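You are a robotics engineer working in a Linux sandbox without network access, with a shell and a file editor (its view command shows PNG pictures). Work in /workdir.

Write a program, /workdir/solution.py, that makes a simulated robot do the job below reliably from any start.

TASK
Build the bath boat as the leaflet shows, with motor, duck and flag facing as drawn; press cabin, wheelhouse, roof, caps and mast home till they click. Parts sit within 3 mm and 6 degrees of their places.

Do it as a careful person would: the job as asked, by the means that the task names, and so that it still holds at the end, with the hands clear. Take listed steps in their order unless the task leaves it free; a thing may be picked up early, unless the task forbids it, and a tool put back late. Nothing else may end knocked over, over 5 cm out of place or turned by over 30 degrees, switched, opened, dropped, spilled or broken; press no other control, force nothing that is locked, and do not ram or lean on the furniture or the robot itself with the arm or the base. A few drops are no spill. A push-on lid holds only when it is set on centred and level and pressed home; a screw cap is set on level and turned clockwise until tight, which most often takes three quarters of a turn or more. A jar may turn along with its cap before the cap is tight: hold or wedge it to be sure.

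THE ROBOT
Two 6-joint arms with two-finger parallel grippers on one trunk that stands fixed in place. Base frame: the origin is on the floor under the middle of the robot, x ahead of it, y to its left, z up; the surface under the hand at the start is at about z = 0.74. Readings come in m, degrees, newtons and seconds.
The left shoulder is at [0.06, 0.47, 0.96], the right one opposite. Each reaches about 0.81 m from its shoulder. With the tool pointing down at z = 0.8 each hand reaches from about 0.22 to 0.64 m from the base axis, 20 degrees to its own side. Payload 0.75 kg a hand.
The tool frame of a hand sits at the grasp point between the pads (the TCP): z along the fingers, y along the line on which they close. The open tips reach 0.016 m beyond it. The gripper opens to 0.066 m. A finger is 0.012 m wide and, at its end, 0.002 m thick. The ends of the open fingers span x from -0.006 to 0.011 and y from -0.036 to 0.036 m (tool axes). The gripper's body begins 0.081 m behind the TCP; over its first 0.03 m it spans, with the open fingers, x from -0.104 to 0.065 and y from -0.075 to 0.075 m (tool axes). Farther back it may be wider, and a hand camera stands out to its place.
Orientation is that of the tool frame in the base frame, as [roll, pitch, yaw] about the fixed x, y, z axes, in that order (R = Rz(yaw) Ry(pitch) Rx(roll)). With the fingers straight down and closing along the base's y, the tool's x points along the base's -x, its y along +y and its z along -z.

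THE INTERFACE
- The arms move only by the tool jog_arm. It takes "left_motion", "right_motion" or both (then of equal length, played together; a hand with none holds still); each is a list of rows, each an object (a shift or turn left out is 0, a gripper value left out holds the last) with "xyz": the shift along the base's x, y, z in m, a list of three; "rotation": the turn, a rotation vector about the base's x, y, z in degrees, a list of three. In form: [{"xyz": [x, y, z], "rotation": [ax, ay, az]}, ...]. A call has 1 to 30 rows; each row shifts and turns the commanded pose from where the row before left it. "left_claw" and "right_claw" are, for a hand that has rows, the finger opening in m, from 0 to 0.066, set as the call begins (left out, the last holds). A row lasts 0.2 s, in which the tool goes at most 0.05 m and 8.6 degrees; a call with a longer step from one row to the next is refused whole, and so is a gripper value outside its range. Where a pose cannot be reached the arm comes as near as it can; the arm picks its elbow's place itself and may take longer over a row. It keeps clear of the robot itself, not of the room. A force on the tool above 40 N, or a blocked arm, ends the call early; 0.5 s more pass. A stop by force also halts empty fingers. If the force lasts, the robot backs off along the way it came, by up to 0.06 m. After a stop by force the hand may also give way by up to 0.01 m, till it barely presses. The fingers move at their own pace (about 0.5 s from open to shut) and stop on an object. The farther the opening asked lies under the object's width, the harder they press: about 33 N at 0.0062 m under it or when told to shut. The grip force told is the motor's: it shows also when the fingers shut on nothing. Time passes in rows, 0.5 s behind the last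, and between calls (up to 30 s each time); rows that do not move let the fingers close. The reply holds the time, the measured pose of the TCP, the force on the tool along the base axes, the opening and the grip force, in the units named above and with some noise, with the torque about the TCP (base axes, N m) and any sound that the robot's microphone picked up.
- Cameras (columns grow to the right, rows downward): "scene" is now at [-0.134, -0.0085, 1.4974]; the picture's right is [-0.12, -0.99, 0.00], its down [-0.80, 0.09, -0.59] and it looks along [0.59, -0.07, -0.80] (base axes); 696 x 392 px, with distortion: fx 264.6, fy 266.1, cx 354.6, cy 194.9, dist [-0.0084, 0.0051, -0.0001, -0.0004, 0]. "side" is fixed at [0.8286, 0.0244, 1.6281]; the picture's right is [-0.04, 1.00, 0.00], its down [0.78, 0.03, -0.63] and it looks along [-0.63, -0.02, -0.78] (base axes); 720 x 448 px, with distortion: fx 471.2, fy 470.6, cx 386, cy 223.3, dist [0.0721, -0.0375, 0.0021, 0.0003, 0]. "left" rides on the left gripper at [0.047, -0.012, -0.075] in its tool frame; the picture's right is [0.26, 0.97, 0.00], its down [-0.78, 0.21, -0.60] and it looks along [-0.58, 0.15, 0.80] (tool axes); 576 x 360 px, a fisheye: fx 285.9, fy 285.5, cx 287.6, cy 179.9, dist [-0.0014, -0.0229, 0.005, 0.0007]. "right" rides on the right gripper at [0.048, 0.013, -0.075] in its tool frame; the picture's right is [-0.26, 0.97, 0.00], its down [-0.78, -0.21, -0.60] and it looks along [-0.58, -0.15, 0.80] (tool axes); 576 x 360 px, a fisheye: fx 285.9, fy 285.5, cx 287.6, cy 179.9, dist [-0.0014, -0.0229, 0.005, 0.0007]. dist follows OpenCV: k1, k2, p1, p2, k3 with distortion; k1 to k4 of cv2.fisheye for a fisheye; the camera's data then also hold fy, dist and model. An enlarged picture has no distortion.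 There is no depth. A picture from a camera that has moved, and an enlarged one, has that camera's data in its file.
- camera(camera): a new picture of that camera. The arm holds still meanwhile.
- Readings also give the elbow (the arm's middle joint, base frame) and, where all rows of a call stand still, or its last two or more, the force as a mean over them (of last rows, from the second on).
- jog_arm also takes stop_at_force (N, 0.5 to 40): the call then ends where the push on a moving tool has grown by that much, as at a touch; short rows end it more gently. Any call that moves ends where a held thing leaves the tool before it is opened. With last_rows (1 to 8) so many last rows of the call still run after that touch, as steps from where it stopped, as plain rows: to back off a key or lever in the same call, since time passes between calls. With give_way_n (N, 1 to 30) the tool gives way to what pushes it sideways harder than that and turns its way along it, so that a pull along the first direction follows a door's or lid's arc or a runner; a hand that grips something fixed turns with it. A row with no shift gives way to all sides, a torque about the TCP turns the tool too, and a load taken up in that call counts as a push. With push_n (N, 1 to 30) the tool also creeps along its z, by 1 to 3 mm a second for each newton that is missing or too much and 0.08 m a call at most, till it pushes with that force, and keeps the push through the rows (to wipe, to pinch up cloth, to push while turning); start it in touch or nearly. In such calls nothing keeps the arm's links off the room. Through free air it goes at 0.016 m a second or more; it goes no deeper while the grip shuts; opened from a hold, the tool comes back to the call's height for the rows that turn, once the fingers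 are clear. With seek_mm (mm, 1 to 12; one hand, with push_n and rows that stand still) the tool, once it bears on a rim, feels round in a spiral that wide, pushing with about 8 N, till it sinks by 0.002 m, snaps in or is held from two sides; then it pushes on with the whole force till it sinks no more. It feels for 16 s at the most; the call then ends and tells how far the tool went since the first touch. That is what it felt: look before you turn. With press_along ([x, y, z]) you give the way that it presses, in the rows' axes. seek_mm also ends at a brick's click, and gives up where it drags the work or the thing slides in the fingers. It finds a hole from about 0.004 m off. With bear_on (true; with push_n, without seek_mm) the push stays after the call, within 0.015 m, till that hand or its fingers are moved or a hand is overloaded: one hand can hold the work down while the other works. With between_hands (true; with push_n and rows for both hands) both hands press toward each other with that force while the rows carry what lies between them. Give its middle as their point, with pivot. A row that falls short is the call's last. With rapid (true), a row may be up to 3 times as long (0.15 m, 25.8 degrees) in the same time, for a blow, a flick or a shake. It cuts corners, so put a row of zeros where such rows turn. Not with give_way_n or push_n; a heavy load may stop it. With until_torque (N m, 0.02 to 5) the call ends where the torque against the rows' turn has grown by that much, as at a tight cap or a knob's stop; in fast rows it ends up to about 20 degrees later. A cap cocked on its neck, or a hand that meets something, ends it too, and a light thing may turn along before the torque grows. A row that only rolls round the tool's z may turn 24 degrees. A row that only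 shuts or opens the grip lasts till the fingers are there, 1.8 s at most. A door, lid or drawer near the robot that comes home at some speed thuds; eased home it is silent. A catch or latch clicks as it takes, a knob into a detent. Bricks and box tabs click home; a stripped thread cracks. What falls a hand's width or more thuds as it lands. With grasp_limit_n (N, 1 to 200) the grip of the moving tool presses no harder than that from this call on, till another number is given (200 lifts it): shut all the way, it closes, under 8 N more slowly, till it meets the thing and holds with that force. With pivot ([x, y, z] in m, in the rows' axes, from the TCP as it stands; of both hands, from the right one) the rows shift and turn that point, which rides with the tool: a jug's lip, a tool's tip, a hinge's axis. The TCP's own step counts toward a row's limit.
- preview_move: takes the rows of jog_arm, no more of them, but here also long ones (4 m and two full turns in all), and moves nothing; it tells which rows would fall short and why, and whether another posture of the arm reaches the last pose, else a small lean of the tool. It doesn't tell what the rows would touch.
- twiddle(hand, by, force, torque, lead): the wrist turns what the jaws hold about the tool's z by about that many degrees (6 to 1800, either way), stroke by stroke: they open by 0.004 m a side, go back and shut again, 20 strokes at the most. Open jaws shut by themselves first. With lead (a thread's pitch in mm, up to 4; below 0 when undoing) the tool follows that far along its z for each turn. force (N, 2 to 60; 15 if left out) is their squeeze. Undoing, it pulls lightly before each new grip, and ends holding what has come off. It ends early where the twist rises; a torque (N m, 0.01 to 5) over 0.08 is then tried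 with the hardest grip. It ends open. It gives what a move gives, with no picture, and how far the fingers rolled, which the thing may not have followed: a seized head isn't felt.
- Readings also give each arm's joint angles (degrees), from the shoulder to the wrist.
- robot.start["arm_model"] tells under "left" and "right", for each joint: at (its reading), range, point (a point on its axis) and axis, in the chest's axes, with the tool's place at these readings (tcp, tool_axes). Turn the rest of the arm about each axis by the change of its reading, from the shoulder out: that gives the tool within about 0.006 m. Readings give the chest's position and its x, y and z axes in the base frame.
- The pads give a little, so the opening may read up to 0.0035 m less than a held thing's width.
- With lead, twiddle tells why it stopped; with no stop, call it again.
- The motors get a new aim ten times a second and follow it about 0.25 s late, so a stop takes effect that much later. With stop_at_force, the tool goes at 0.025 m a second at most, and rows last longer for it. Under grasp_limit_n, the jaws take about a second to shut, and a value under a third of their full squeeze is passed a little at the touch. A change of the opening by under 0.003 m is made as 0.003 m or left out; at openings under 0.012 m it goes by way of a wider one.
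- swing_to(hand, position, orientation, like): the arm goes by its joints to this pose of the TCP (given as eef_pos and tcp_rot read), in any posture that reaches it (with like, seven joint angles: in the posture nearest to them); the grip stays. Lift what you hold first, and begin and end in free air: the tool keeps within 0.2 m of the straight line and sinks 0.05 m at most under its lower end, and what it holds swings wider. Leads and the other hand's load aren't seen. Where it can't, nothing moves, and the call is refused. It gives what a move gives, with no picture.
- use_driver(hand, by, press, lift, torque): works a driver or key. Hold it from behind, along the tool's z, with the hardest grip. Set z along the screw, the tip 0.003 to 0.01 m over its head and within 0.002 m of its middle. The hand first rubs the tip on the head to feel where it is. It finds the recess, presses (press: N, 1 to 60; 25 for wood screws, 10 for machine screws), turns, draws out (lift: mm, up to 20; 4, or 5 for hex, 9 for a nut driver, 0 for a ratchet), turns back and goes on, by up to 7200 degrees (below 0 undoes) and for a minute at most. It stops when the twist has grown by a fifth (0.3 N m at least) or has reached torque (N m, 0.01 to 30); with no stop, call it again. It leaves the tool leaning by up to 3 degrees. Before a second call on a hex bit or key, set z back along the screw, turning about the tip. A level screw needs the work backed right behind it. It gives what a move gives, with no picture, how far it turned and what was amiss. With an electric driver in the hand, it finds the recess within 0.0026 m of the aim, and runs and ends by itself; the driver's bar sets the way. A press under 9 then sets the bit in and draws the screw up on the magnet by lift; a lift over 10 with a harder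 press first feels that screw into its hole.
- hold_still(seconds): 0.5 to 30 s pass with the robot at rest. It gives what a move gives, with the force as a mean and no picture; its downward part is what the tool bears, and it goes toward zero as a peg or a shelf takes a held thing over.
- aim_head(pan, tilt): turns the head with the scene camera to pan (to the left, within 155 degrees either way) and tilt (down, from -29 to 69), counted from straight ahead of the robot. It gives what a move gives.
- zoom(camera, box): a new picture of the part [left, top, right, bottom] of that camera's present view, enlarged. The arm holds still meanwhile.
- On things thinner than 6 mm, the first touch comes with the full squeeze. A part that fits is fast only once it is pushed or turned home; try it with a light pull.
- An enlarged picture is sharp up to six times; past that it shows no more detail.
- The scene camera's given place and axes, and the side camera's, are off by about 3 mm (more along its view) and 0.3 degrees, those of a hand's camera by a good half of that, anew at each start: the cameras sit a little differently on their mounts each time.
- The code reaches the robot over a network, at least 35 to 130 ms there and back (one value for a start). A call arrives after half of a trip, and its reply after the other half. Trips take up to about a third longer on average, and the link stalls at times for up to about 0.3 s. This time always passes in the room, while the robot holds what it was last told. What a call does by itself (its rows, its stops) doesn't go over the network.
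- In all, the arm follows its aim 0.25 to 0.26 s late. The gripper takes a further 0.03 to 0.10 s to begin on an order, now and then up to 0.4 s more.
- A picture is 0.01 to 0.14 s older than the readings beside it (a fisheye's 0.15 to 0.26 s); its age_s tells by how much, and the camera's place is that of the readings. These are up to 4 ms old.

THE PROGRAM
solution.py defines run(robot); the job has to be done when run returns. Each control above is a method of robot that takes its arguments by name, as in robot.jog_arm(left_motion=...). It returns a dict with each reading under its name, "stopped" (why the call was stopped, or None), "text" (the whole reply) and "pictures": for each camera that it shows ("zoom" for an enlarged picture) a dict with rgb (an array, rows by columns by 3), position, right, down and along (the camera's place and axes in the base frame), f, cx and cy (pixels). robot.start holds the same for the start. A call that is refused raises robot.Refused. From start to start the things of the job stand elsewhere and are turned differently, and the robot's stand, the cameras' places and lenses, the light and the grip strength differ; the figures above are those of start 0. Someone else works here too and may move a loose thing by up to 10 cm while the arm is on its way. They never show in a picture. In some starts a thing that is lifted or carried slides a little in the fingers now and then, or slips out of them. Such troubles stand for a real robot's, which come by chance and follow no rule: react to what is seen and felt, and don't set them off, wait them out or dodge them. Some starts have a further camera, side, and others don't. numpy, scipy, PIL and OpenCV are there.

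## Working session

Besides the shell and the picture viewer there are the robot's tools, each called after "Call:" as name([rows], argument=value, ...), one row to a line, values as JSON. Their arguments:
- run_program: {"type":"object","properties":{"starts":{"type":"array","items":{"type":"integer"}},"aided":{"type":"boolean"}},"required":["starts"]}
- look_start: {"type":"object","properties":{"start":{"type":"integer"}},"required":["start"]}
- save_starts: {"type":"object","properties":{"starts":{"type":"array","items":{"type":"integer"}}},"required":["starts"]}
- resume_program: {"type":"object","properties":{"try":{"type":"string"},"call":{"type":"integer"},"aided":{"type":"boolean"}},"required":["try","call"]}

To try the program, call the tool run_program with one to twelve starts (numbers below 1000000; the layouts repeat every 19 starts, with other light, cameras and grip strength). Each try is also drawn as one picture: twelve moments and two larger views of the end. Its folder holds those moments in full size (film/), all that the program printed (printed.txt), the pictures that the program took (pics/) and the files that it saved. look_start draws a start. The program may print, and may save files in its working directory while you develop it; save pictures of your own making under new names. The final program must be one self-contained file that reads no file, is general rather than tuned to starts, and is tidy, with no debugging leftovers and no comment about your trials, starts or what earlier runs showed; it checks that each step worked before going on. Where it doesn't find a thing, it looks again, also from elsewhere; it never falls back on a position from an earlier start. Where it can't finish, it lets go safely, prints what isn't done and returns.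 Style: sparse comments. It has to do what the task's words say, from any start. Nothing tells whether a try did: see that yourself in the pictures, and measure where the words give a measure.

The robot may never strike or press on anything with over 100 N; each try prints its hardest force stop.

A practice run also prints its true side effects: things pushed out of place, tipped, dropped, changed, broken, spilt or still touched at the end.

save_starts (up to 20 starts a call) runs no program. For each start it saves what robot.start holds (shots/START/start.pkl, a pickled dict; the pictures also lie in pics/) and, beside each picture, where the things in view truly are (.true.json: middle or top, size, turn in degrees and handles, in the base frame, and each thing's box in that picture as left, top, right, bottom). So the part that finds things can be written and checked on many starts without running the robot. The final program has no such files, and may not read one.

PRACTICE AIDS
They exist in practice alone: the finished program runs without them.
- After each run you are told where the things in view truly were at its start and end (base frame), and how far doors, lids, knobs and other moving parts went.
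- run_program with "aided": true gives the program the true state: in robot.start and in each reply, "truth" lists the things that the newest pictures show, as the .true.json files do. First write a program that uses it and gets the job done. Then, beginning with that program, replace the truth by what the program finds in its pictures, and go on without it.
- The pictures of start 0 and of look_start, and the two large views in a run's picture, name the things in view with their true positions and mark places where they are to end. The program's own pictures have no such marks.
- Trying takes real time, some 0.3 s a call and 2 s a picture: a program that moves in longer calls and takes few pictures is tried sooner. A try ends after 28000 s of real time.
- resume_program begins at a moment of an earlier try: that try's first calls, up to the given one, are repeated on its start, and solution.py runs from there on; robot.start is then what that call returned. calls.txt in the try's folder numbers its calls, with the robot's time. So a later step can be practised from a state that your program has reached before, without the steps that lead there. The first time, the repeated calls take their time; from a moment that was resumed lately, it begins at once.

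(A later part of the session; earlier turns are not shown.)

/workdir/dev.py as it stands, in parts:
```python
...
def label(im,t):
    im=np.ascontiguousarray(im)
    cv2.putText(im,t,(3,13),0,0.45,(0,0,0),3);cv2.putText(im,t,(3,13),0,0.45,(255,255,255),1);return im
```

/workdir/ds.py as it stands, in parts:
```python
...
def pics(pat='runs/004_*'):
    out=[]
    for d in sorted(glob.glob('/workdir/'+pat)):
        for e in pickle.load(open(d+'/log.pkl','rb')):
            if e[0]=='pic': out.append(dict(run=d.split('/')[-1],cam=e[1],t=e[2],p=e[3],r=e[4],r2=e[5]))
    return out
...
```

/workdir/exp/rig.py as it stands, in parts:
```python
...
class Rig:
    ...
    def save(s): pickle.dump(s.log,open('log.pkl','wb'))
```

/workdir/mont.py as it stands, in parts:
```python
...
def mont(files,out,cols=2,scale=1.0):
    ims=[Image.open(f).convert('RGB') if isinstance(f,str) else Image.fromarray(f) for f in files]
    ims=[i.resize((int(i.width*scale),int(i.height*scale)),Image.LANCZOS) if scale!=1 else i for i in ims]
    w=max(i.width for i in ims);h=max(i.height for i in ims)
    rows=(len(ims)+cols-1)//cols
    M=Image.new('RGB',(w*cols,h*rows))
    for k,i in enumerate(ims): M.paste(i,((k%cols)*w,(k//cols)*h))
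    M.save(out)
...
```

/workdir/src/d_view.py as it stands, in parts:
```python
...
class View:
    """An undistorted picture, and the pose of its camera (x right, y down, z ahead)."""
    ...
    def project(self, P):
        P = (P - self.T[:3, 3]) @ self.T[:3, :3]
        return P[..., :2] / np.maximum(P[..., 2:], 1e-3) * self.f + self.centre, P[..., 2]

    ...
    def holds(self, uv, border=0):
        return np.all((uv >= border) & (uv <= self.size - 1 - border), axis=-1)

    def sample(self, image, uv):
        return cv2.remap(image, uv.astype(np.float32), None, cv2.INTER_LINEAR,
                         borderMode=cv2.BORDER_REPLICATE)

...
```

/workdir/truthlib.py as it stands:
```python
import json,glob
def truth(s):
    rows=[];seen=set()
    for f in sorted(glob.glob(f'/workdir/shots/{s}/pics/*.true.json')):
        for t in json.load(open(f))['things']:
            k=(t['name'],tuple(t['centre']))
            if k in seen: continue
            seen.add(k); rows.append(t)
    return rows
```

Call:
run_program(starts=[10,11,12,13,14,15,16,17,18])

```text
start 10: the program ran to its end; ended at 8 s after 25 calls; force stops 0; side effects: none; picture: runs/008_start10/film.png
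truly, at the start (base frame, m): toy boat hull middle [0.464, 0.044, 0.763], turned 115.0 degrees; ballast weight middle [0.471, 0.48, 0.751], turned 4.0 degrees; clockwork motor middle [0.527, 0.336, 0.764], turned -66.0 degrees; paddle wheel middle [0.51, 0.248, 0.775], turned 101.0 degrees; upper deck middle [0.316, 0.364, 0.759], turned -88.0 degrees; duck captain middle [0.447, 0.237, 0.761], turned 141.0 degrees; boat funnel middle [0.347, -0.325, 0.766], turned -1.0 degrees; boat funnel middle [0.515, -0.432, 0.751], turned -179.0 degrees; toy life ring middle [0.444, -0.152, 0.751], turned -177.0 degrees; boat cabin middle [0.389, 0.442, 0.776], turned -105.0 degrees; wheelhouse middle [0.362, 0.239, 0.765], turned 93.0 degrees; wheelhouse roof middle [0.43, -0.408, 0.755], turned 43.0 degrees; funnel cap middle [0.384, -0.232, 0.754], turned 117.0 degrees; funnel cap middle [0.526, -0.279, 0.754], turned -128.0 degrees; flag mast middle [0.404, -0.335, 0.754], turned 17.0 degrees; boat parts board middle [0.412, 0.321, 0.747], turned -88.0 degrees
truly, at the end (base frame, m): toy boat hull middle [0.464, 0.044, 0.763], turned 115.0 degrees; ballast weight middle [0.471, 0.48, 0.751], turned 4.0 degrees; clockwork motor middle [0.527, 0.336, 0.764], turned -66.0 degrees; paddle wheel middle [0.51, 0.248, 0.775], turned 101.0 degrees; upper deck middle [0.316, 0.364, 0.759], turned -88.0 degrees; duck captain middle [0.447, 0.237, 0.761], turned 141.0 degrees; boat funnel middle [0.347, -0.325, 0.766], turned -1.0 degrees; boat funnel middle [0.515, -0.432, 0.751], turned -179.0 degrees; toy life ring middle [0.444, -0.152, 0.751], turned -177.0 degrees; boat cabin middle [0.389, 0.442, 0.776], turned -105.0 degrees; wheelhouse middle [0.362, 0.239, 0.765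], turned 93.0 degrees; wheelhouse roof middle [0.43, -0.408, 0.755], turned 43.0 degrees; funnel cap middle [0.384, -0.232, 0.754], turned 117.0 degrees; funnel cap middle [0.526, -0.279, 0.754], turned -128.0 degrees; flag mast middle [0.404, -0.335, 0.754], turned 17.0 degrees; boat parts board middle [0.412, 0.321, 0.747], turned -88.0 degrees

start 11: the program ran to its end; ended at 9 s after 22 calls; force stops 0; side effects: none; picture: runs/008_start11/film.png
truly, at the start (base frame, m): toy boat hull middle [0.409, -0.047, 0.763], turned 171.0 degrees; ballast weight middle [0.406, 0.185, 0.763], turned -13.0 degrees; clockwork motor middle [0.457, 0.12, 0.764], turned 43.0 degrees; paddle wheel middle [0.507, 0.4, 0.766], turned -145.0 degrees; upper deck middle [0.285, 0.27, 0.759], turned -90.0 degrees; duck captain middle [0.454, 0.21, 0.761], turned -93.0 degrees; boat funnel middle [0.522, -0.522, 0.755], turned -104.0 degrees; boat funnel middle [0.446, -0.442, 0.766], turned 17.0 degrees; toy life ring middle [0.327, -0.515, 0.752], turned -123.0 degrees; boat cabin middle [0.375, 0.27, 0.787], turned -90.0 degrees; wheelhouse middle [0.531, 0.197, 0.762], turned 1.0 degrees; wheelhouse roof middle [0.375, -0.289, 0.755], turned -60.0 degrees; funnel cap middle [0.332, -0.415, 0.754], turned 30.0 degrees; funnel cap middle [0.296, -0.362, 0.754], turned -49.0 degrees; flag mast middle [0.43, -0.315, 0.754], turned 148.0 degrees; boat parts board middle [0.38, 0.225, 0.747], turned -90.0 degrees
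truly, at the end (base frame, m): toy boat hull middle [0.409, -0.047, 0.763], turned 171.0 degrees; ballast weight middle [0.406, 0.185, 0.763], turned -13.0 degrees; clockwork motor middle [0.457, 0.12, 0.764], turned 43.0 degrees; paddle wheel middle [0.507, 0.4, 0.766], turned -145.0 degrees; upper deck middle [0.285, 0.27, 0.759], turned -90.0 degrees; duck captain middle [0.454, 0.21, 0.761], turned -93.0 degrees; boat funnel middle [0.522, -0.522, 0.755], turned -104.0 degrees; boat funnel middle [0.446, -0.442, 0.766], turned 17.0 degrees; toy life ring middle [0.327, -0.515, 0.752], turned -123.0 degrees; boat cabin middle [0.375, 0.27, 0.787], turned -90.0 degrees; wheelhouse middle [0.531, 0.197, 0.762], turned 1.0 degrees; wheelhouse roof middle [0.375, -0.289, 0.755], turned -60.0 degrees; funnel cap middle [0.332, -0.415, 0.754], turned 30.0 degrees; funnel cap middle [0.296, -0.362, 0.754], turned -49.0 degrees; flag mast middle [0.43, -0.315, 0.754], turned 148.0 degrees; boat trim board middle [0.38, -0.392, 0.752], turned -96.0 degrees

start 12: the program ran to its end; ended at 9 s after 22 calls; force stops 0; side effects: none; picture: runs/008_start12/film.png
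truly, at the start (base frame, m): toy boat hull middle [0.466, 0.024, 0.763], turned 101.0 degrees; ballast weight middle [0.321, 0.279, 0.763], turned -6.0 degrees; clockwork motor middle [0.462, 0.199, 0.76], turned 90.0 degrees; paddle wheel middle [0.443, 0.409, 0.775], turned -91.0 degrees; upper deck middle [0.272, 0.386, 0.759], turned -91.0 degrees; duck captain middle [0.282, 0.286, 0.761], turned -121.0 degrees; boat funnel middle [0.5, -0.295, 0.766], turned -31.0 degrees; boat funnel middle [0.413, -0.358, 0.766], turned -86.0 degrees; toy life ring middle [0.285, -0.301, 0.753], turned -92.0 degrees; boat cabin middle [0.362, 0.384, 0.787], turned -91.0 degrees; wheelhouse middle [0.305, 0.203, 0.762], turned -102.0 degrees; wheelhouse roof middle [0.362, -0.282, 0.755], turned -70.0 degrees; funnel cap middle [0.282, -0.217, 0.754], turned -72.0 degrees; funnel cap middle [0.346, -0.404, 0.754], turned 176.0 degrees; flag mast middle [0.471, -0.165, 0.751], turned -146.0 degrees; boat parts board middle [0.366, 0.339, 0.747], turned -91.0 degrees
truly, at the end (base frame, m): toy boat hull middle [0.466, 0.024, 0.763], turned 101.0 degrees; ballast weight middle [0.321, 0.279, 0.763], turned -6.0 degrees; clockwork motor middle [0.462, 0.199, 0.76], turned 90.0 degrees; paddle wheel middle [0.443, 0.409, 0.775], turned -91.0 degrees; upper deck middle [0.272, 0.386, 0.759], turned -91.0 degrees; duck captain middle [0.282, 0.286, 0.761], turned -121.0 degrees; boat funnel middle [0.5, -0.295, 0.766], turned -31.0 degrees; boat funnel middle [0.413, -0.358, 0.766], turned -86.0 degrees; toy life ring middle [0.285, -0.301, 0.753], turned -92.0 degrees; boat cabin middle [0.362, 0.384, 0.787], turned -91.0 degrees; wheelhouse middle [0.305, 0.203, 0.762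], turned -102.0 degrees; wheelhouse roof middle [0.362, -0.282, 0.755], turned -70.0 degrees; funnel cap middle [0.282, -0.217, 0.754], turned -72.0 degrees; funnel cap middle [0.346, -0.404, 0.754], turned 176.0 degrees; flag mast middle [0.471, -0.165, 0.751], turned -146.0 degrees; boat parts board middle [0.366, 0.339, 0.747], turned -91.0 degrees

start 13: the program ran to its end; ended at 10 s after 25 calls; force stops 0; side effects: none; picture: runs/008_start13/film.png
truly, at the start (base frame, m): toy boat hull middle [0.34, -0.08, 0.763], turned -104.0 degrees; ballast weight middle [0.347, 0.135, 0.763], turned 150.0 degrees; clockwork motor middle [0.428, 0.073, 0.752], turned -48.0 degrees; paddle wheel middle [0.394, 0.3, 0.775], turned -91.0 degrees; upper deck middle [0.224, 0.277, 0.759], turned -91.0 degrees; duck captain middle [0.435, 0.151, 0.761], turned -36.0 degrees; boat funnel middle [0.444, -0.391, 0.766], turned -75.0 degrees; boat funnel middle [0.231, -0.484, 0.766], turned 9.0 degrees; toy life ring middle [0.373, -0.413, 0.753], turned 36.0 degrees; boat cabin middle [0.314, 0.275, 0.787], turned -91.0 degrees; wheelhouse middle [0.411, 0.206, 0.765], turned 41.0 degrees; wheelhouse roof middle [0.329, -0.279, 0.755], turned 129.0 degrees; funnel cap middle [0.32, -0.346, 0.754], turned -96.0 degrees; funnel cap middle [0.32, -0.47, 0.754], turned 104.0 degrees; flag mast middle [0.43, -0.321, 0.752], turned 110.0 degrees; boat trim board middle [0.321, -0.388, 0.752], turned -93.0 degrees
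truly, at the end (base frame, m): toy boat hull middle [0.34, -0.08, 0.763], turned -104.0 degrees; ballast weight middle [0.347, 0.135, 0.763], turned 150.0 degrees; clockwork motor middle [0.428, 0.073, 0.752], turned -48.0 degrees; paddle wheel middle [0.394, 0.3, 0.775], turned -91.0 degrees; upper deck middle [0.224, 0.277, 0.759], turned -91.0 degrees; duck captain middle [0.435, 0.151, 0.761], turned -36.0 degrees; boat funnel middle [0.444, -0.391, 0.766], turned -75.0 degrees; boat funnel middle [0.231, -0.484, 0.766], turned 9.0 degrees; toy life ring middle [0.373, -0.413, 0.753], turned 36.0 degrees; boat cabin middle [0.314, 0.275, 0.787], turned -91.0 degrees; wheelhouse middle [0.411, 0.206, 0.765], turned 41.0 degrees; wheelhouse roof middle [0.329, -0.279, 0.755], turned 129.0 degrees; funnel cap middle [0.32, -0.346, 0.754], turned -96.0 degrees; funnel cap middle [0.32, -0.47, 0.754], turned 104.0 degrees; flag mast middle [0.43, -0.321, 0.752], turned 110.0 degrees; boat trim board middle [0.321, -0.388, 0.752], turned -93.0 degrees

start 14: the program ran to its end; ended at 9 s after 25 calls; force stops 0; side effects: none; picture: runs/008_start14/film.png
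truly, at the start (base frame, m): toy boat hull middle [0.407, -0.09, 0.763], turned 78.0 degrees; ballast weight middle [0.436, 0.375, 0.751], turned 2.0 degrees; clockwork motor middle [0.467, 0.266, 0.763], turned -89.0 degrees; paddle wheel middle [0.391, 0.115, 0.775], turned -2.0 degrees; upper deck middle [0.228, 0.257, 0.759], turned -89.0 degrees; duck captain middle [0.281, 0.157, 0.761], turned 89.0 degrees; boat funnel middle [0.352, -0.263, 0.766], turned 60.0 degrees; boat funnel middle [0.449, -0.497, 0.766], turned 45.0 degrees; toy life ring middle [0.328, -0.512, 0.752], turned 28.0 degrees; boat cabin middle [0.318, 0.259, 0.787], turned -89.0 degrees; wheelhouse middle [0.325, 0.093, 0.765], turned -57.0 degrees; wheelhouse roof middle [0.264, -0.322, 0.755], turned -67.0 degrees; funnel cap middle [0.377, -0.308, 0.754], turned -172.0 degrees; funnel cap middle [0.405, -0.261, 0.754], turned 6.0 degrees; flag mast middle [0.457, -0.354, 0.751], turned 164.0 degrees; boat parts board middle [0.324, 0.214, 0.747], turned -89.0 degrees
truly, at the end (base frame, m): toy boat hull middle [0.407, -0.09, 0.763], turned 78.0 degrees; ballast weight middle [0.436, 0.375, 0.751], turned 2.0 degrees; clockwork motor middle [0.467, 0.266, 0.763], turned -89.0 degrees; paddle wheel middle [0.391, 0.115, 0.775], turned -2.0 degrees; upper deck middle [0.228, 0.257, 0.759], turned -89.0 degrees; duck captain middle [0.281, 0.157, 0.761], turned 89.0 degrees; boat funnel middle [0.352, -0.263, 0.766], turned 60.0 degrees; boat funnel middle [0.449, -0.497, 0.766], turned 45.0 degrees; toy life ring middle [0.328, -0.512, 0.752], turned 28.0 degrees; boat cabin middle [0.318, 0.259, 0.787], turned -89.0 degrees; wheelhouse middle [0.325, 0.093, 0.765], turned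 -57.0 degrees; wheelhouse roof middle [0.264, -0.322, 0.755], turned -67.0 degrees; funnel cap middle [0.377, -0.308, 0.754], turned -172.0 degrees; funnel cap middle [0.405, -0.261, 0.754], turned 6.0 degrees; flag mast middle [0.457, -0.354, 0.751], turned 164.0 degrees; boat trim board middle [0.33, -0.385, 0.752], turned -90.0 degrees

start 15: the program ran to its end; ended at 10 s after 25 calls; force stops 0; side effects: none; picture: runs/008_start15/film.png
truly, at the start (base frame, m): toy boat hull middle [0.339, 0.02, 0.763], turned 159.0 degrees; ballast weight middle [0.377, 0.249, 0.763], turned -20.0 degrees; clockwork motor middle [0.482, 0.231, 0.752], turned -137.0 degrees; paddle wheel middle [0.402, 0.439, 0.775], turned -93.0 degrees; upper deck middle [0.231, 0.423, 0.759], turned -93.0 degrees; duck captain middle [0.477, 0.335, 0.749], turned -57.0 degrees; boat funnel middle [0.491, -0.22, 0.751], turned 105.0 degrees; boat funnel middle [0.353, -0.13, 0.766], turned 127.0 degrees; toy life ring middle [0.39, -0.204, 0.753], turned 127.0 degrees; boat cabin middle [0.321, 0.418, 0.787], turned -93.0 degrees; wheelhouse middle [0.269, 0.259, 0.765], turned -156.0 degrees; wheelhouse roof middle [0.265, -0.326, 0.755], turned 93.0 degrees; funnel cap middle [0.341, -0.359, 0.751], turned 66.0 degrees; funnel cap middle [0.308, -0.176, 0.754], turned -70.0 degrees; flag mast middle [0.237, -0.158, 0.754], turned -2.0 degrees; boat parts board middle [0.323, 0.373, 0.747], turned -93.0 degrees
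truly, at the end (base frame, m): toy boat hull middle [0.339, 0.02, 0.763], turned 159.0 degrees; ballast weight middle [0.377, 0.249, 0.763], turned -20.0 degrees; clockwork motor middle [0.482, 0.231, 0.752], turned -137.0 degrees; paddle wheel middle [0.402, 0.439, 0.775], turned -93.0 degrees; upper deck middle [0.231, 0.423, 0.759], turned -93.0 degrees; duck captain middle [0.477, 0.335, 0.749], turned -57.0 degrees; boat funnel middle [0.491, -0.22, 0.751], turned 105.0 degrees; boat funnel middle [0.353, -0.13, 0.766], turned 127.0 degrees; toy life ring middle [0.39, -0.204, 0.753], turned 127.0 degrees; boat cabin middle [0.321, 0.418, 0.787], turned -93.0 degrees; wheelhouse middle [0.269, 0.259, 0.765], turned -156.0 degrees; wheelhouse roof middle [0.265, -0.326, 0.755], turned 93.0 degrees; funnel cap middle [0.341, -0.359, 0.751], turned 66.0 degrees; funnel cap middle [0.308, -0.176, 0.754], turned -70.0 degrees; flag mast middle [0.237, -0.158, 0.754], turned -2.0 degrees; boat parts board middle [0.323, 0.373, 0.747], turned -93.0 degrees

start 16: the program crashed; ended at 1 s after 1 calls; force stops 0; side effects: none; picture: runs/008_start16/film.png
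truly, at the start (base frame, m): toy boat hull middle [0.426, -0.117, 0.763], turned 74.0 degrees; ballast weight middle [0.385, 0.046, 0.763], turned 77.0 degrees; clockwork motor middle [0.283, 0.045, 0.764], turned -92.0 degrees; paddle wheel middle [0.417, 0.238, 0.775], turned 105.0 degrees; upper deck middle [0.296, 0.241, 0.759], turned 179.0 degrees; duck captain middle [0.296, 0.307, 0.753], turned -105.0 degrees; boat funnel middle [0.346, -0.486, 0.766], turned -122.0 degrees; boat funnel middle [0.228, -0.425, 0.766], turned -108.0 degrees; toy life ring middle [0.406, -0.46, 0.753], turned -42.0 degrees; boat cabin middle [0.31, 0.132, 0.776], turned -81.0 degrees; wheelhouse middle [0.414, 0.163, 0.765], turned 69.0 degrees; wheelhouse roof middle [0.283, -0.392, 0.755], turned -26.0 degrees; funnel cap middle [0.46, -0.513, 0.752], turned -81.0 degrees; funnel cap middle [0.316, -0.532, 0.754], turned 128.0 degrees; flag mast middle [0.392, -0.385, 0.754], turned -83.0 degrees; boat trim board middle [0.315, -0.446, 0.752], turned -86.0 degrees
truly, at the end (base frame, m): toy boat hull middle [0.426, -0.117, 0.763], turned 74.0 degrees; ballast weight middle [0.385, 0.046, 0.763], turned 77.0 degrees; clockwork motor middle [0.283, 0.045, 0.764], turned -92.0 degrees; paddle wheel middle [0.417, 0.238, 0.775], turned 105.0 degrees; upper deck middle [0.296, 0.241, 0.759], turned 179.0 degrees; duck captain middle [0.296, 0.307, 0.753], turned -105.0 degrees; boat funnel middle [0.346, -0.486, 0.766], turned -122.0 degrees; boat funnel middle [0.228, -0.425, 0.766], turned -108.0 degrees; toy life ring middle [0.406, -0.46, 0.753], turned -42.0 degrees; boat cabin middle [0.31, 0.132, 0.776], turned -81.0 degrees; wheelhouse middle [0.414, 0.163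, 0.765], turned 69.0 degrees; wheelhouse roof middle [0.283, -0.392, 0.755], turned -26.0 degrees; funnel cap middle [0.46, -0.513, 0.752], turned -81.0 degrees; funnel cap middle [0.316, -0.532, 0.754], turned 128.0 degrees; flag mast middle [0.392, -0.385, 0.754], turned -83.0 degrees; boat trim board middle [0.315, -0.446, 0.752], turned -86.0 degrees
Traceback (most recent call last):
  File "solution.py", line 202, in run
    try: main(g,robot)
         ~~~~^^^^^^^^^
  File "solution.py", line 208, in main
    g.line(h,shifted(g.cmd[h],[0,0,max(0,1.05-g.cmd[h][2,3])])); g.joint(h,park[h])
                                                                 ~~~~~~~^^^^^^^^^^^
  File "solution.py", line 189, in joint
    P=[s.cmd[h]]+[K.forward(q0+(q1-q0)*(i+1)/n) for i in range(n)]
                                ~~^~~
TypeError: unsupported operand type(s) for -: 'float' and 'NoneType'

start 17: the program ran to its end; ended at 9 s after 18 calls; force stops 0; side effects: none; picture: runs/008_start17/film.png
truly, at the start (base frame, m): toy boat hull middle [0.457, 0.022, 0.763], turned 1.0 degrees; ballast weight middle [0.586, 0.272, 0.751], turned 90.0 degrees; clockwork motor middle [0.444, 0.255, 0.764], turned 144.0 degrees; paddle wheel middle [0.505, 0.395, 0.775], turned -90.0 degrees; upper deck middle [0.335, 0.37, 0.759], turned -90.0 degrees; duck captain middle [0.488, 0.444, 0.761], turned 163.0 degrees; boat funnel middle [0.54, -0.128, 0.751], turned -2.0 degrees; boat funnel middle [0.516, -0.448, 0.751], turned 174.0 degrees; toy life ring middle [0.392, -0.401, 0.753], turned 47.0 degrees; boat cabin middle [0.425, 0.369, 0.787], turned -90.0 degrees; wheelhouse middle [0.372, 0.251, 0.765], turned 65.0 degrees; wheelhouse roof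 middle [0.376, -0.182, 0.755], turned 58.0 degrees; funnel cap middle [0.375, -0.337, 0.754], turned -164.0 degrees; funnel cap middle [0.525, -0.209, 0.754], turned 128.0 degrees; flag mast middle [0.356, -0.276, 0.754], turned 27.0 degrees; boat trim board middle [0.43, -0.285, 0.752], turned -90.0 degrees
truly, at the end (base frame, m): toy boat hull middle [0.457, 0.022, 0.763], turned 1.0 degrees; ballast weight middle [0.586, 0.272, 0.751], turned 90.0 degrees; clockwork motor middle [0.444, 0.255, 0.764], turned 144.0 degrees; paddle wheel middle [0.505, 0.395, 0.775], turned -90.0 degrees; upper deck middle [0.335, 0.37, 0.759], turned -90.0 degrees; duck captain middle [0.488, 0.444, 0.761], turned 163.0 degrees; boat funnel middle [0.54, -0.128, 0.751], turned -2.0 degrees; boat funnel middle [0.516, -0.448, 0.751], turned 174.0 degrees; toy life ring middle [0.392, -0.401, 0.753], turned 47.0 degrees; boat cabin middle [0.425, 0.369, 0.787], turned -90.0 degrees; wheelhouse middle [0.372, 0.251, 0.765], turned 65.0 degrees; wheelhouse roof middle [0.376, -0.182, 0.755], turned 58.0 degrees; funnel cap middle [0.375, -0.337, 0.754], turned -164.0 degrees; funnel cap middle [0.525, -0.209, 0.754], turned 128.0 degrees; flag mast middle [0.356, -0.276, 0.754], turned 27.0 degrees; boat parts board middle [0.43, 0.324, 0.747], turned -90.0 degrees

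start 18: the program ran to its end; ended at 10 s after 18 calls; force stops 0; side effects: none; picture: runs/008_start18/film.png
truly, at the start (base frame, m): toy boat hull middle [0.426, -0.05, 0.763], turned -124.0 degrees; ballast weight middle [0.37, 0.183, 0.763], turned 87.0 degrees; clockwork motor middle [0.424, 0.293, 0.764], turned 22.0 degrees; paddle wheel middle [0.367, 0.39, 0.775], turned 13.0 degrees; upper deck middle [0.228, 0.367, 0.759], turned -97.0 degrees; duck captain middle [0.474, 0.336, 0.75], turned -85.0 degrees; boat funnel middle [0.316, -0.248, 0.766], turned -91.0 degrees; boat funnel middle [0.421, -0.45, 0.766], turned 8.0 degrees; toy life ring middle [0.269, -0.373, 0.753], turned 100.0 degrees; boat cabin middle [0.292, 0.227, 0.776], turned 21.0 degrees; wheelhouse middle [0.467, 0.138, 0.757], turned 122.0 degrees; wheelhouse roof middle [0.312, -0.464, 0.753], turned -168.0 degrees; funnel cap middle [0.351, -0.29, 0.754], turned 51.0 degrees; funnel cap middle [0.351, -0.36, 0.754], turned -56.0 degrees; flag mast middle [0.239, -0.224, 0.754], turned 25.0 degrees; boat trim board middle [0.319, -0.331, 0.752], turned -90.0 degrees
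truly, at the end (base frame, m): toy boat hull middle [0.426, -0.05, 0.763], turned -124.0 degrees; ballast weight middle [0.37, 0.183, 0.763], turned 87.0 degrees; clockwork motor middle [0.424, 0.293, 0.764], turned 22.0 degrees; paddle wheel middle [0.367, 0.39, 0.775], turned 13.0 degrees; upper deck middle [0.228, 0.367, 0.759], turned -97.0 degrees; duck captain middle [0.474, 0.336, 0.75], turned -85.0 degrees; boat funnel middle [0.316, -0.248, 0.766], turned -91.0 degrees; boat funnel middle [0.421, -0.45, 0.766], turned 8.0 degrees; toy life ring middle [0.269, -0.373, 0.753], turned 100.0 degrees; boat cabin middle [0.292, 0.227, 0.776], turned 21.0 degrees; wheelhouse middle [0.467, 0.138, 0.757], turned 122.0 degrees; wheelhouse roof middle [0.312, -0.464, 0.753], turned -168.0 degrees; funnel cap middle [0.351, -0.29, 0.754], turned 51.0 degrees; funnel cap middle [0.351, -0.36, 0.754], turned -56.0 degrees; flag mast middle [0.239, -0.224, 0.754], turned 25.0 degrees; boat trim board middle [0.319, -0.331, 0.752], turned -90.0 degrees
```

```bash
cd /workdir; export OMP_NUM_THREADS=1 OPENBLAS_NUM_THREADS=1; cat > t.py <<'E'
from dev import *
from ds import *
A=[];B=[]
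for s in range(19):
    P=pics(f'runs/00[78]_start{s}')
    if not P: continue
    W=[p for p in P if p['t']=='whole'][0]['p'];v=View(W)
    x,y=np.meshgrid(np.arange(0.95,0.05,-.004),np.arange(.9,-.9,-.004),indexing='ij')
    A.append(label(v.sample(v.rgb,v.project(np.dstack([x,y,0*x+.74]))[0]),f'{s} f{W["f"]:.0f} {np.round(W["position"],2)} '+str(sum(p["t"]=="side" for p in P))))
    L=[p for p in P if p['t']=='leaflet'][0]['p']['rgb']
    B.append(cv2.resize(L,(450,450*L.shape[0]//L.shape[1]),interpolation=cv2.INTER_AREA)[:250])
mont(A,'/tmp/a.png',4);mont([np.pad(b,((0,250-len(b)),(0,0),(0,0))) for b in B],'/tmp/b.png',4)
E
python t.py
```

```text
(no output)
```

View /tmp/a.png

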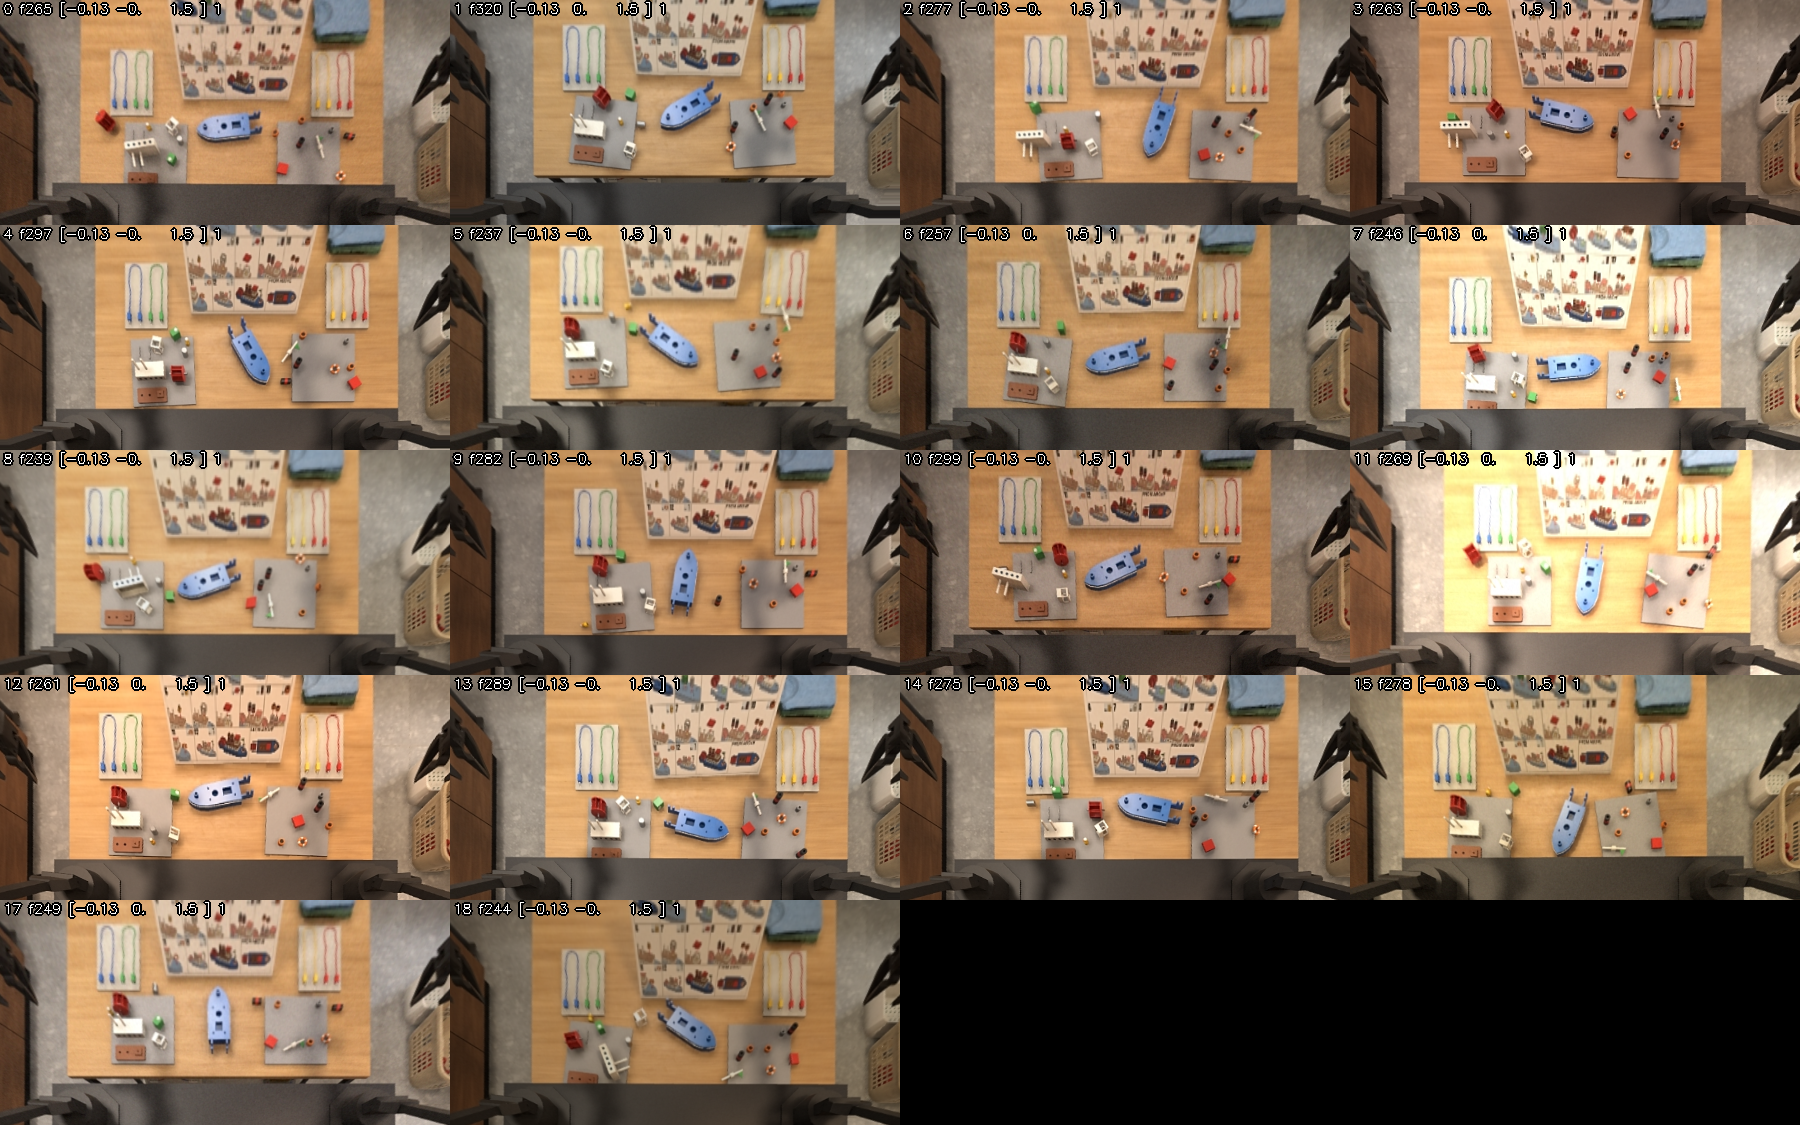

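View /tmp/b.png

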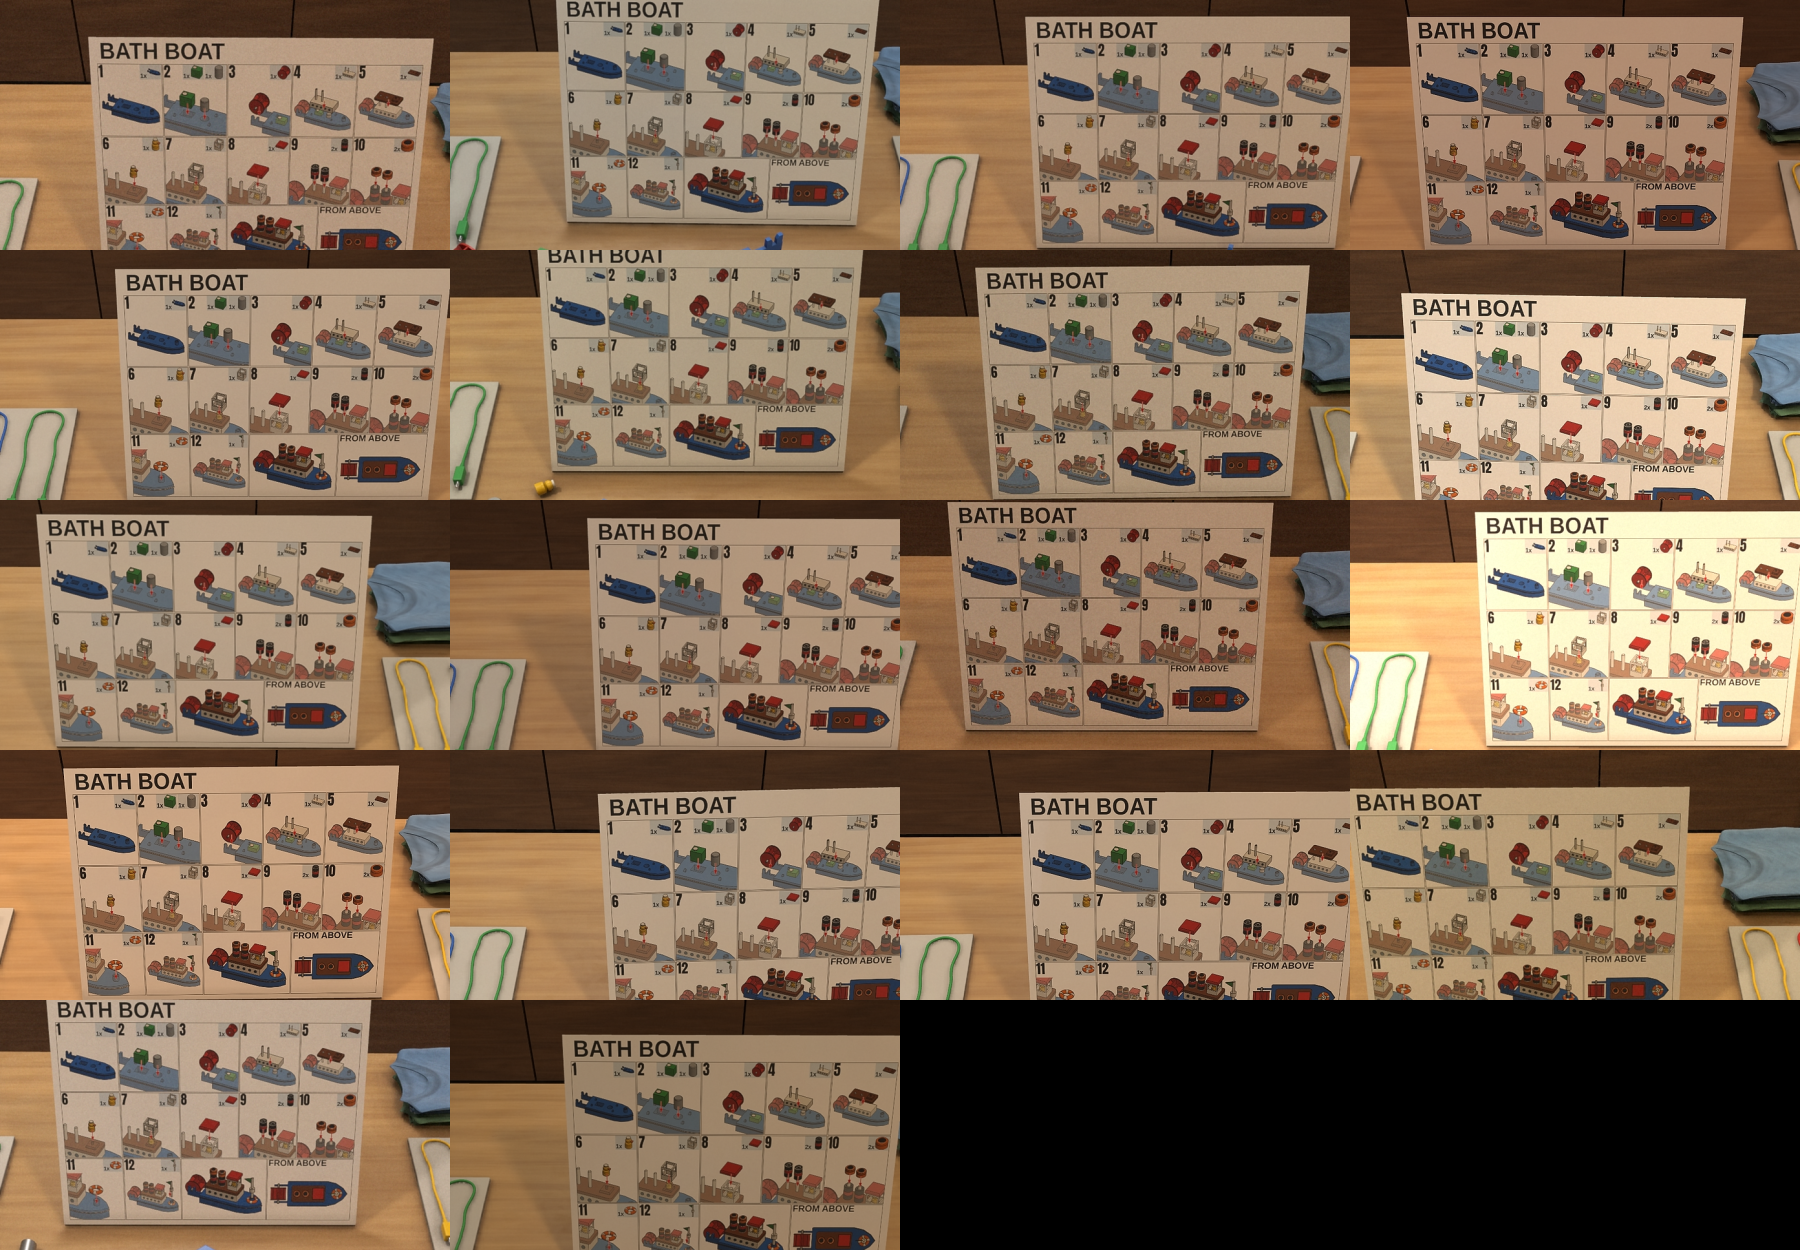

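```bash
cd /workdir; export OMP_NUM_THREADS=1 OPENBLAS_NUM_THREADS=1; cat > t.py <<'E'
from dev import *
from ds import *
from truthlib import truth
P=pics('runs/007_start1')
S=[p for p in P if p['t']=='side'][0]['p'];W=[p for p in P if p['t']=='whole'][0]['p']
print(S['position'],S.keys(),[(t['name'],t['size'],t['centre']) for t in truth(1) if 'board' in t['name'] or 'mast' in t['name'] or 'funnel' in t['name'] or 'roof' in t['name'] or 'duck' in t['name'] or 'deck' in t['name'] or 'ring' in t['name'] or 'cabin' in t['name']])
ims=[cv2.resize(x['rgb'],None,fx=2,fy=2,interpolation=cv2.INTER_CUBIC) for x in(S,W)]
Image.fromarray(np.vstack([np.pad(i,((0,0),(0,1440-i.shape[1]),(0,0))) for i in ims])).save('/tmp/a.png')
for s in(11,18,0):
  for p in pics(f'runs/00[78]_start{s}'):
    if p['t'] in('whole','tile','fingers'):
        v=View(p['p']);G=np.array([[x,y,.74] for x in np.arange(.25,.55,.01) for y in np.arange(-.2,.1,.01)])
        uv=v.project(G)[0];uv=uv[v.holds(uv)]
        if len(uv)>30: print(s,p['t'],p['cam'],len(uv),np.median(v.sample(v.rgb,uv[None])[0],0),end=';')
  print()
for run in('004_start0','004_start9'):
  for h in('left','right'):
    out=[]
    for p in pics('runs/'+run):
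        if p['cam']!=h: continue
        a=p['p']['rgb'][::6,::6].reshape(-1,3).astype(float)+1
        k=(a[:,0]>1.15*a[:,1])&(a[:,0]<1.7*a[:,1])&(a[:,1]>1.25*a[:,2])&(a[:,1]<2*a[:,2])&(a[:,0]>80)
        out.append(np.percentile(a[k],70,axis=0).astype(int) if k.sum()>300 else [0,0,0])
    print(run,h,np.array(out).T)
E
python t.py
```

```text
[ 0.08 -0.22  2.11] dict_keys(['position', 'right', 'down', 'along', 'f', 'cx', 'cy', 'fy', 'dist', 'model', 'age_s', 'rgb']) [('upper deck', [0.116, 0.058, 0.022], [0.329, 0.348, 0.759]), ('duck captain', [0.02, 0.017, 0.027], [0.451, 0.22, 0.761]), ('boat funnel', [0.021, 0.021, 0.036], [0.423, -0.225, 0.766]), ('boat funnel', [0.021, 0.021, 0.036], [0.531, -0.359, 0.766]), ('toy life ring', [0.036, 0.036, 0.01], [0.357, -0.217, 0.75]), ('boat cabin', [0.11, 0.056, 0.079], [0.418, 0.338, 0.787]), ('wheelhouse roof', [0.04, 0.04, 0.015], [0.448, -0.451, 0.755]), ('funnel cap', [0.024, 0.024, 0.013], [0.508, -0.304, 0.754]), ('funnel cap', [0.024, 0.024, 0.013], [0.565, -0.416, 0.752]), ('flag mast', [0.037, 0.017, 0.092], [0.46, -0.339, 0.754]), ('boat parts board', [0.25, 0.27, 0.014], [0.418, 0.293, 0.747])]
11 whole scene 961 [254. 233. 158.];11 tile scene 121 [255. 213. 142.];11 tile scene 235 [247. 195. 129.];11 tile scene 286 [254. 204. 136.];11 tile scene 550 [244.5 195.  128. ];11 tile scene 187 [254. 203. 133.];11 tile scene 357 [254. 194. 126.];11 fingers right 265 [108.  87.  80.];
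18 whole scene 961 [162. 126.  82.];18 tile scene 196 [122.5  98.   64.5];18 tile scene 336 [127. 105.  67.];18 tile scene 280 [152. 113.  71.];18 tile scene 480 [145.  108.   67.5];18 fingers right 263 [51. 49. 49.];
0 whole scene 961 [189. 146.  98.];0 tile scene 144 [152.5 126.   87.5];0 tile scene 264 [149. 119.  78.];0 tile scene 312 [158.5 132.   88. ];0 tile scene 572 [159. 123.  80.];0 tile scene 216 [179.  132.5  88. ];0 tile scene 396 [175.  127.5  82. ];0 fingers right 272 [45.5 36.5 29. ];
004_start0 left [[180 164 156 192 175 178 165 181 171 162 166 160 185 171 180 187 179 188 167 153   0 174 181 159 201 196   0 169 159 162 173 170]
 [136 123 118 149 137 136 128 138 131 123 124 120 141 132 140 143 139 144 128 117   0 135 141 124 157 153   0 131 122 126 132 133]
 [ 88  81  79  99  92  88  85  89  87  80  80  81  93  88  94  92  93  94  86  80   0  90  94  83 105 106   0  85  80  86  84  89]]
004_start0 right [[163   0 170 153 133 136 158 164 176 159 163 178 172 157 174 174 181 165 165 159 148 163 175 147 167 158 156 173 149 175 175 185 147 147]
 [117   0 121 109  95  96 112 117 129 117 119 128 121 110 129 126 130 117 119 114 111 115 125 109 124 115 111 125 107 125 123 132 107 104]
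 [ 74   0  78  69  61  60  70  74  85  79  79  81  74  68  88  82  82  73  76  73  79  73  79  76  84  76  72  77  73  80  75  82  71  67]]
004_start9 left [[177 166 163 182 173 189 199 181 193 180 162 172 182 162 148 176 170 179 180 194 169 178 196 177 180 192 175 176 165 176 155]
 [126 119 119 135 126 141 144 132 140 130 116 124 134 119 105 130 123 129 131 143 124 130 145 130 131 141 127 127 121 128 113]
 [ 81  78  79  91  80  93  92  86  90  83  75  77  87  77  68  85  81  82  85  93  82  84  96  85  85  93  80  79  78  81  78]]
004_start9 right [[191 143 184 119 187 135   0 187 179 175 165 198 187 171 190 179   0 188 189 162 170 153 184 157 197 148   0 173 180 158 182 191 181 195 183]
 [139 103 132  84 135  95   0 134 130 125 122 144 133 121 135 127   0 134 136 117 123 113 131 119 142 109   0 122 126 112 130 136 129 139 131]
 [ 90  68  87  55  87  61   0  86  86  81  82  93  85  76  87  79   0  87  88  77  80  79  84  86  92  77   0  78  77  74  81  85  80  86  83]]
```

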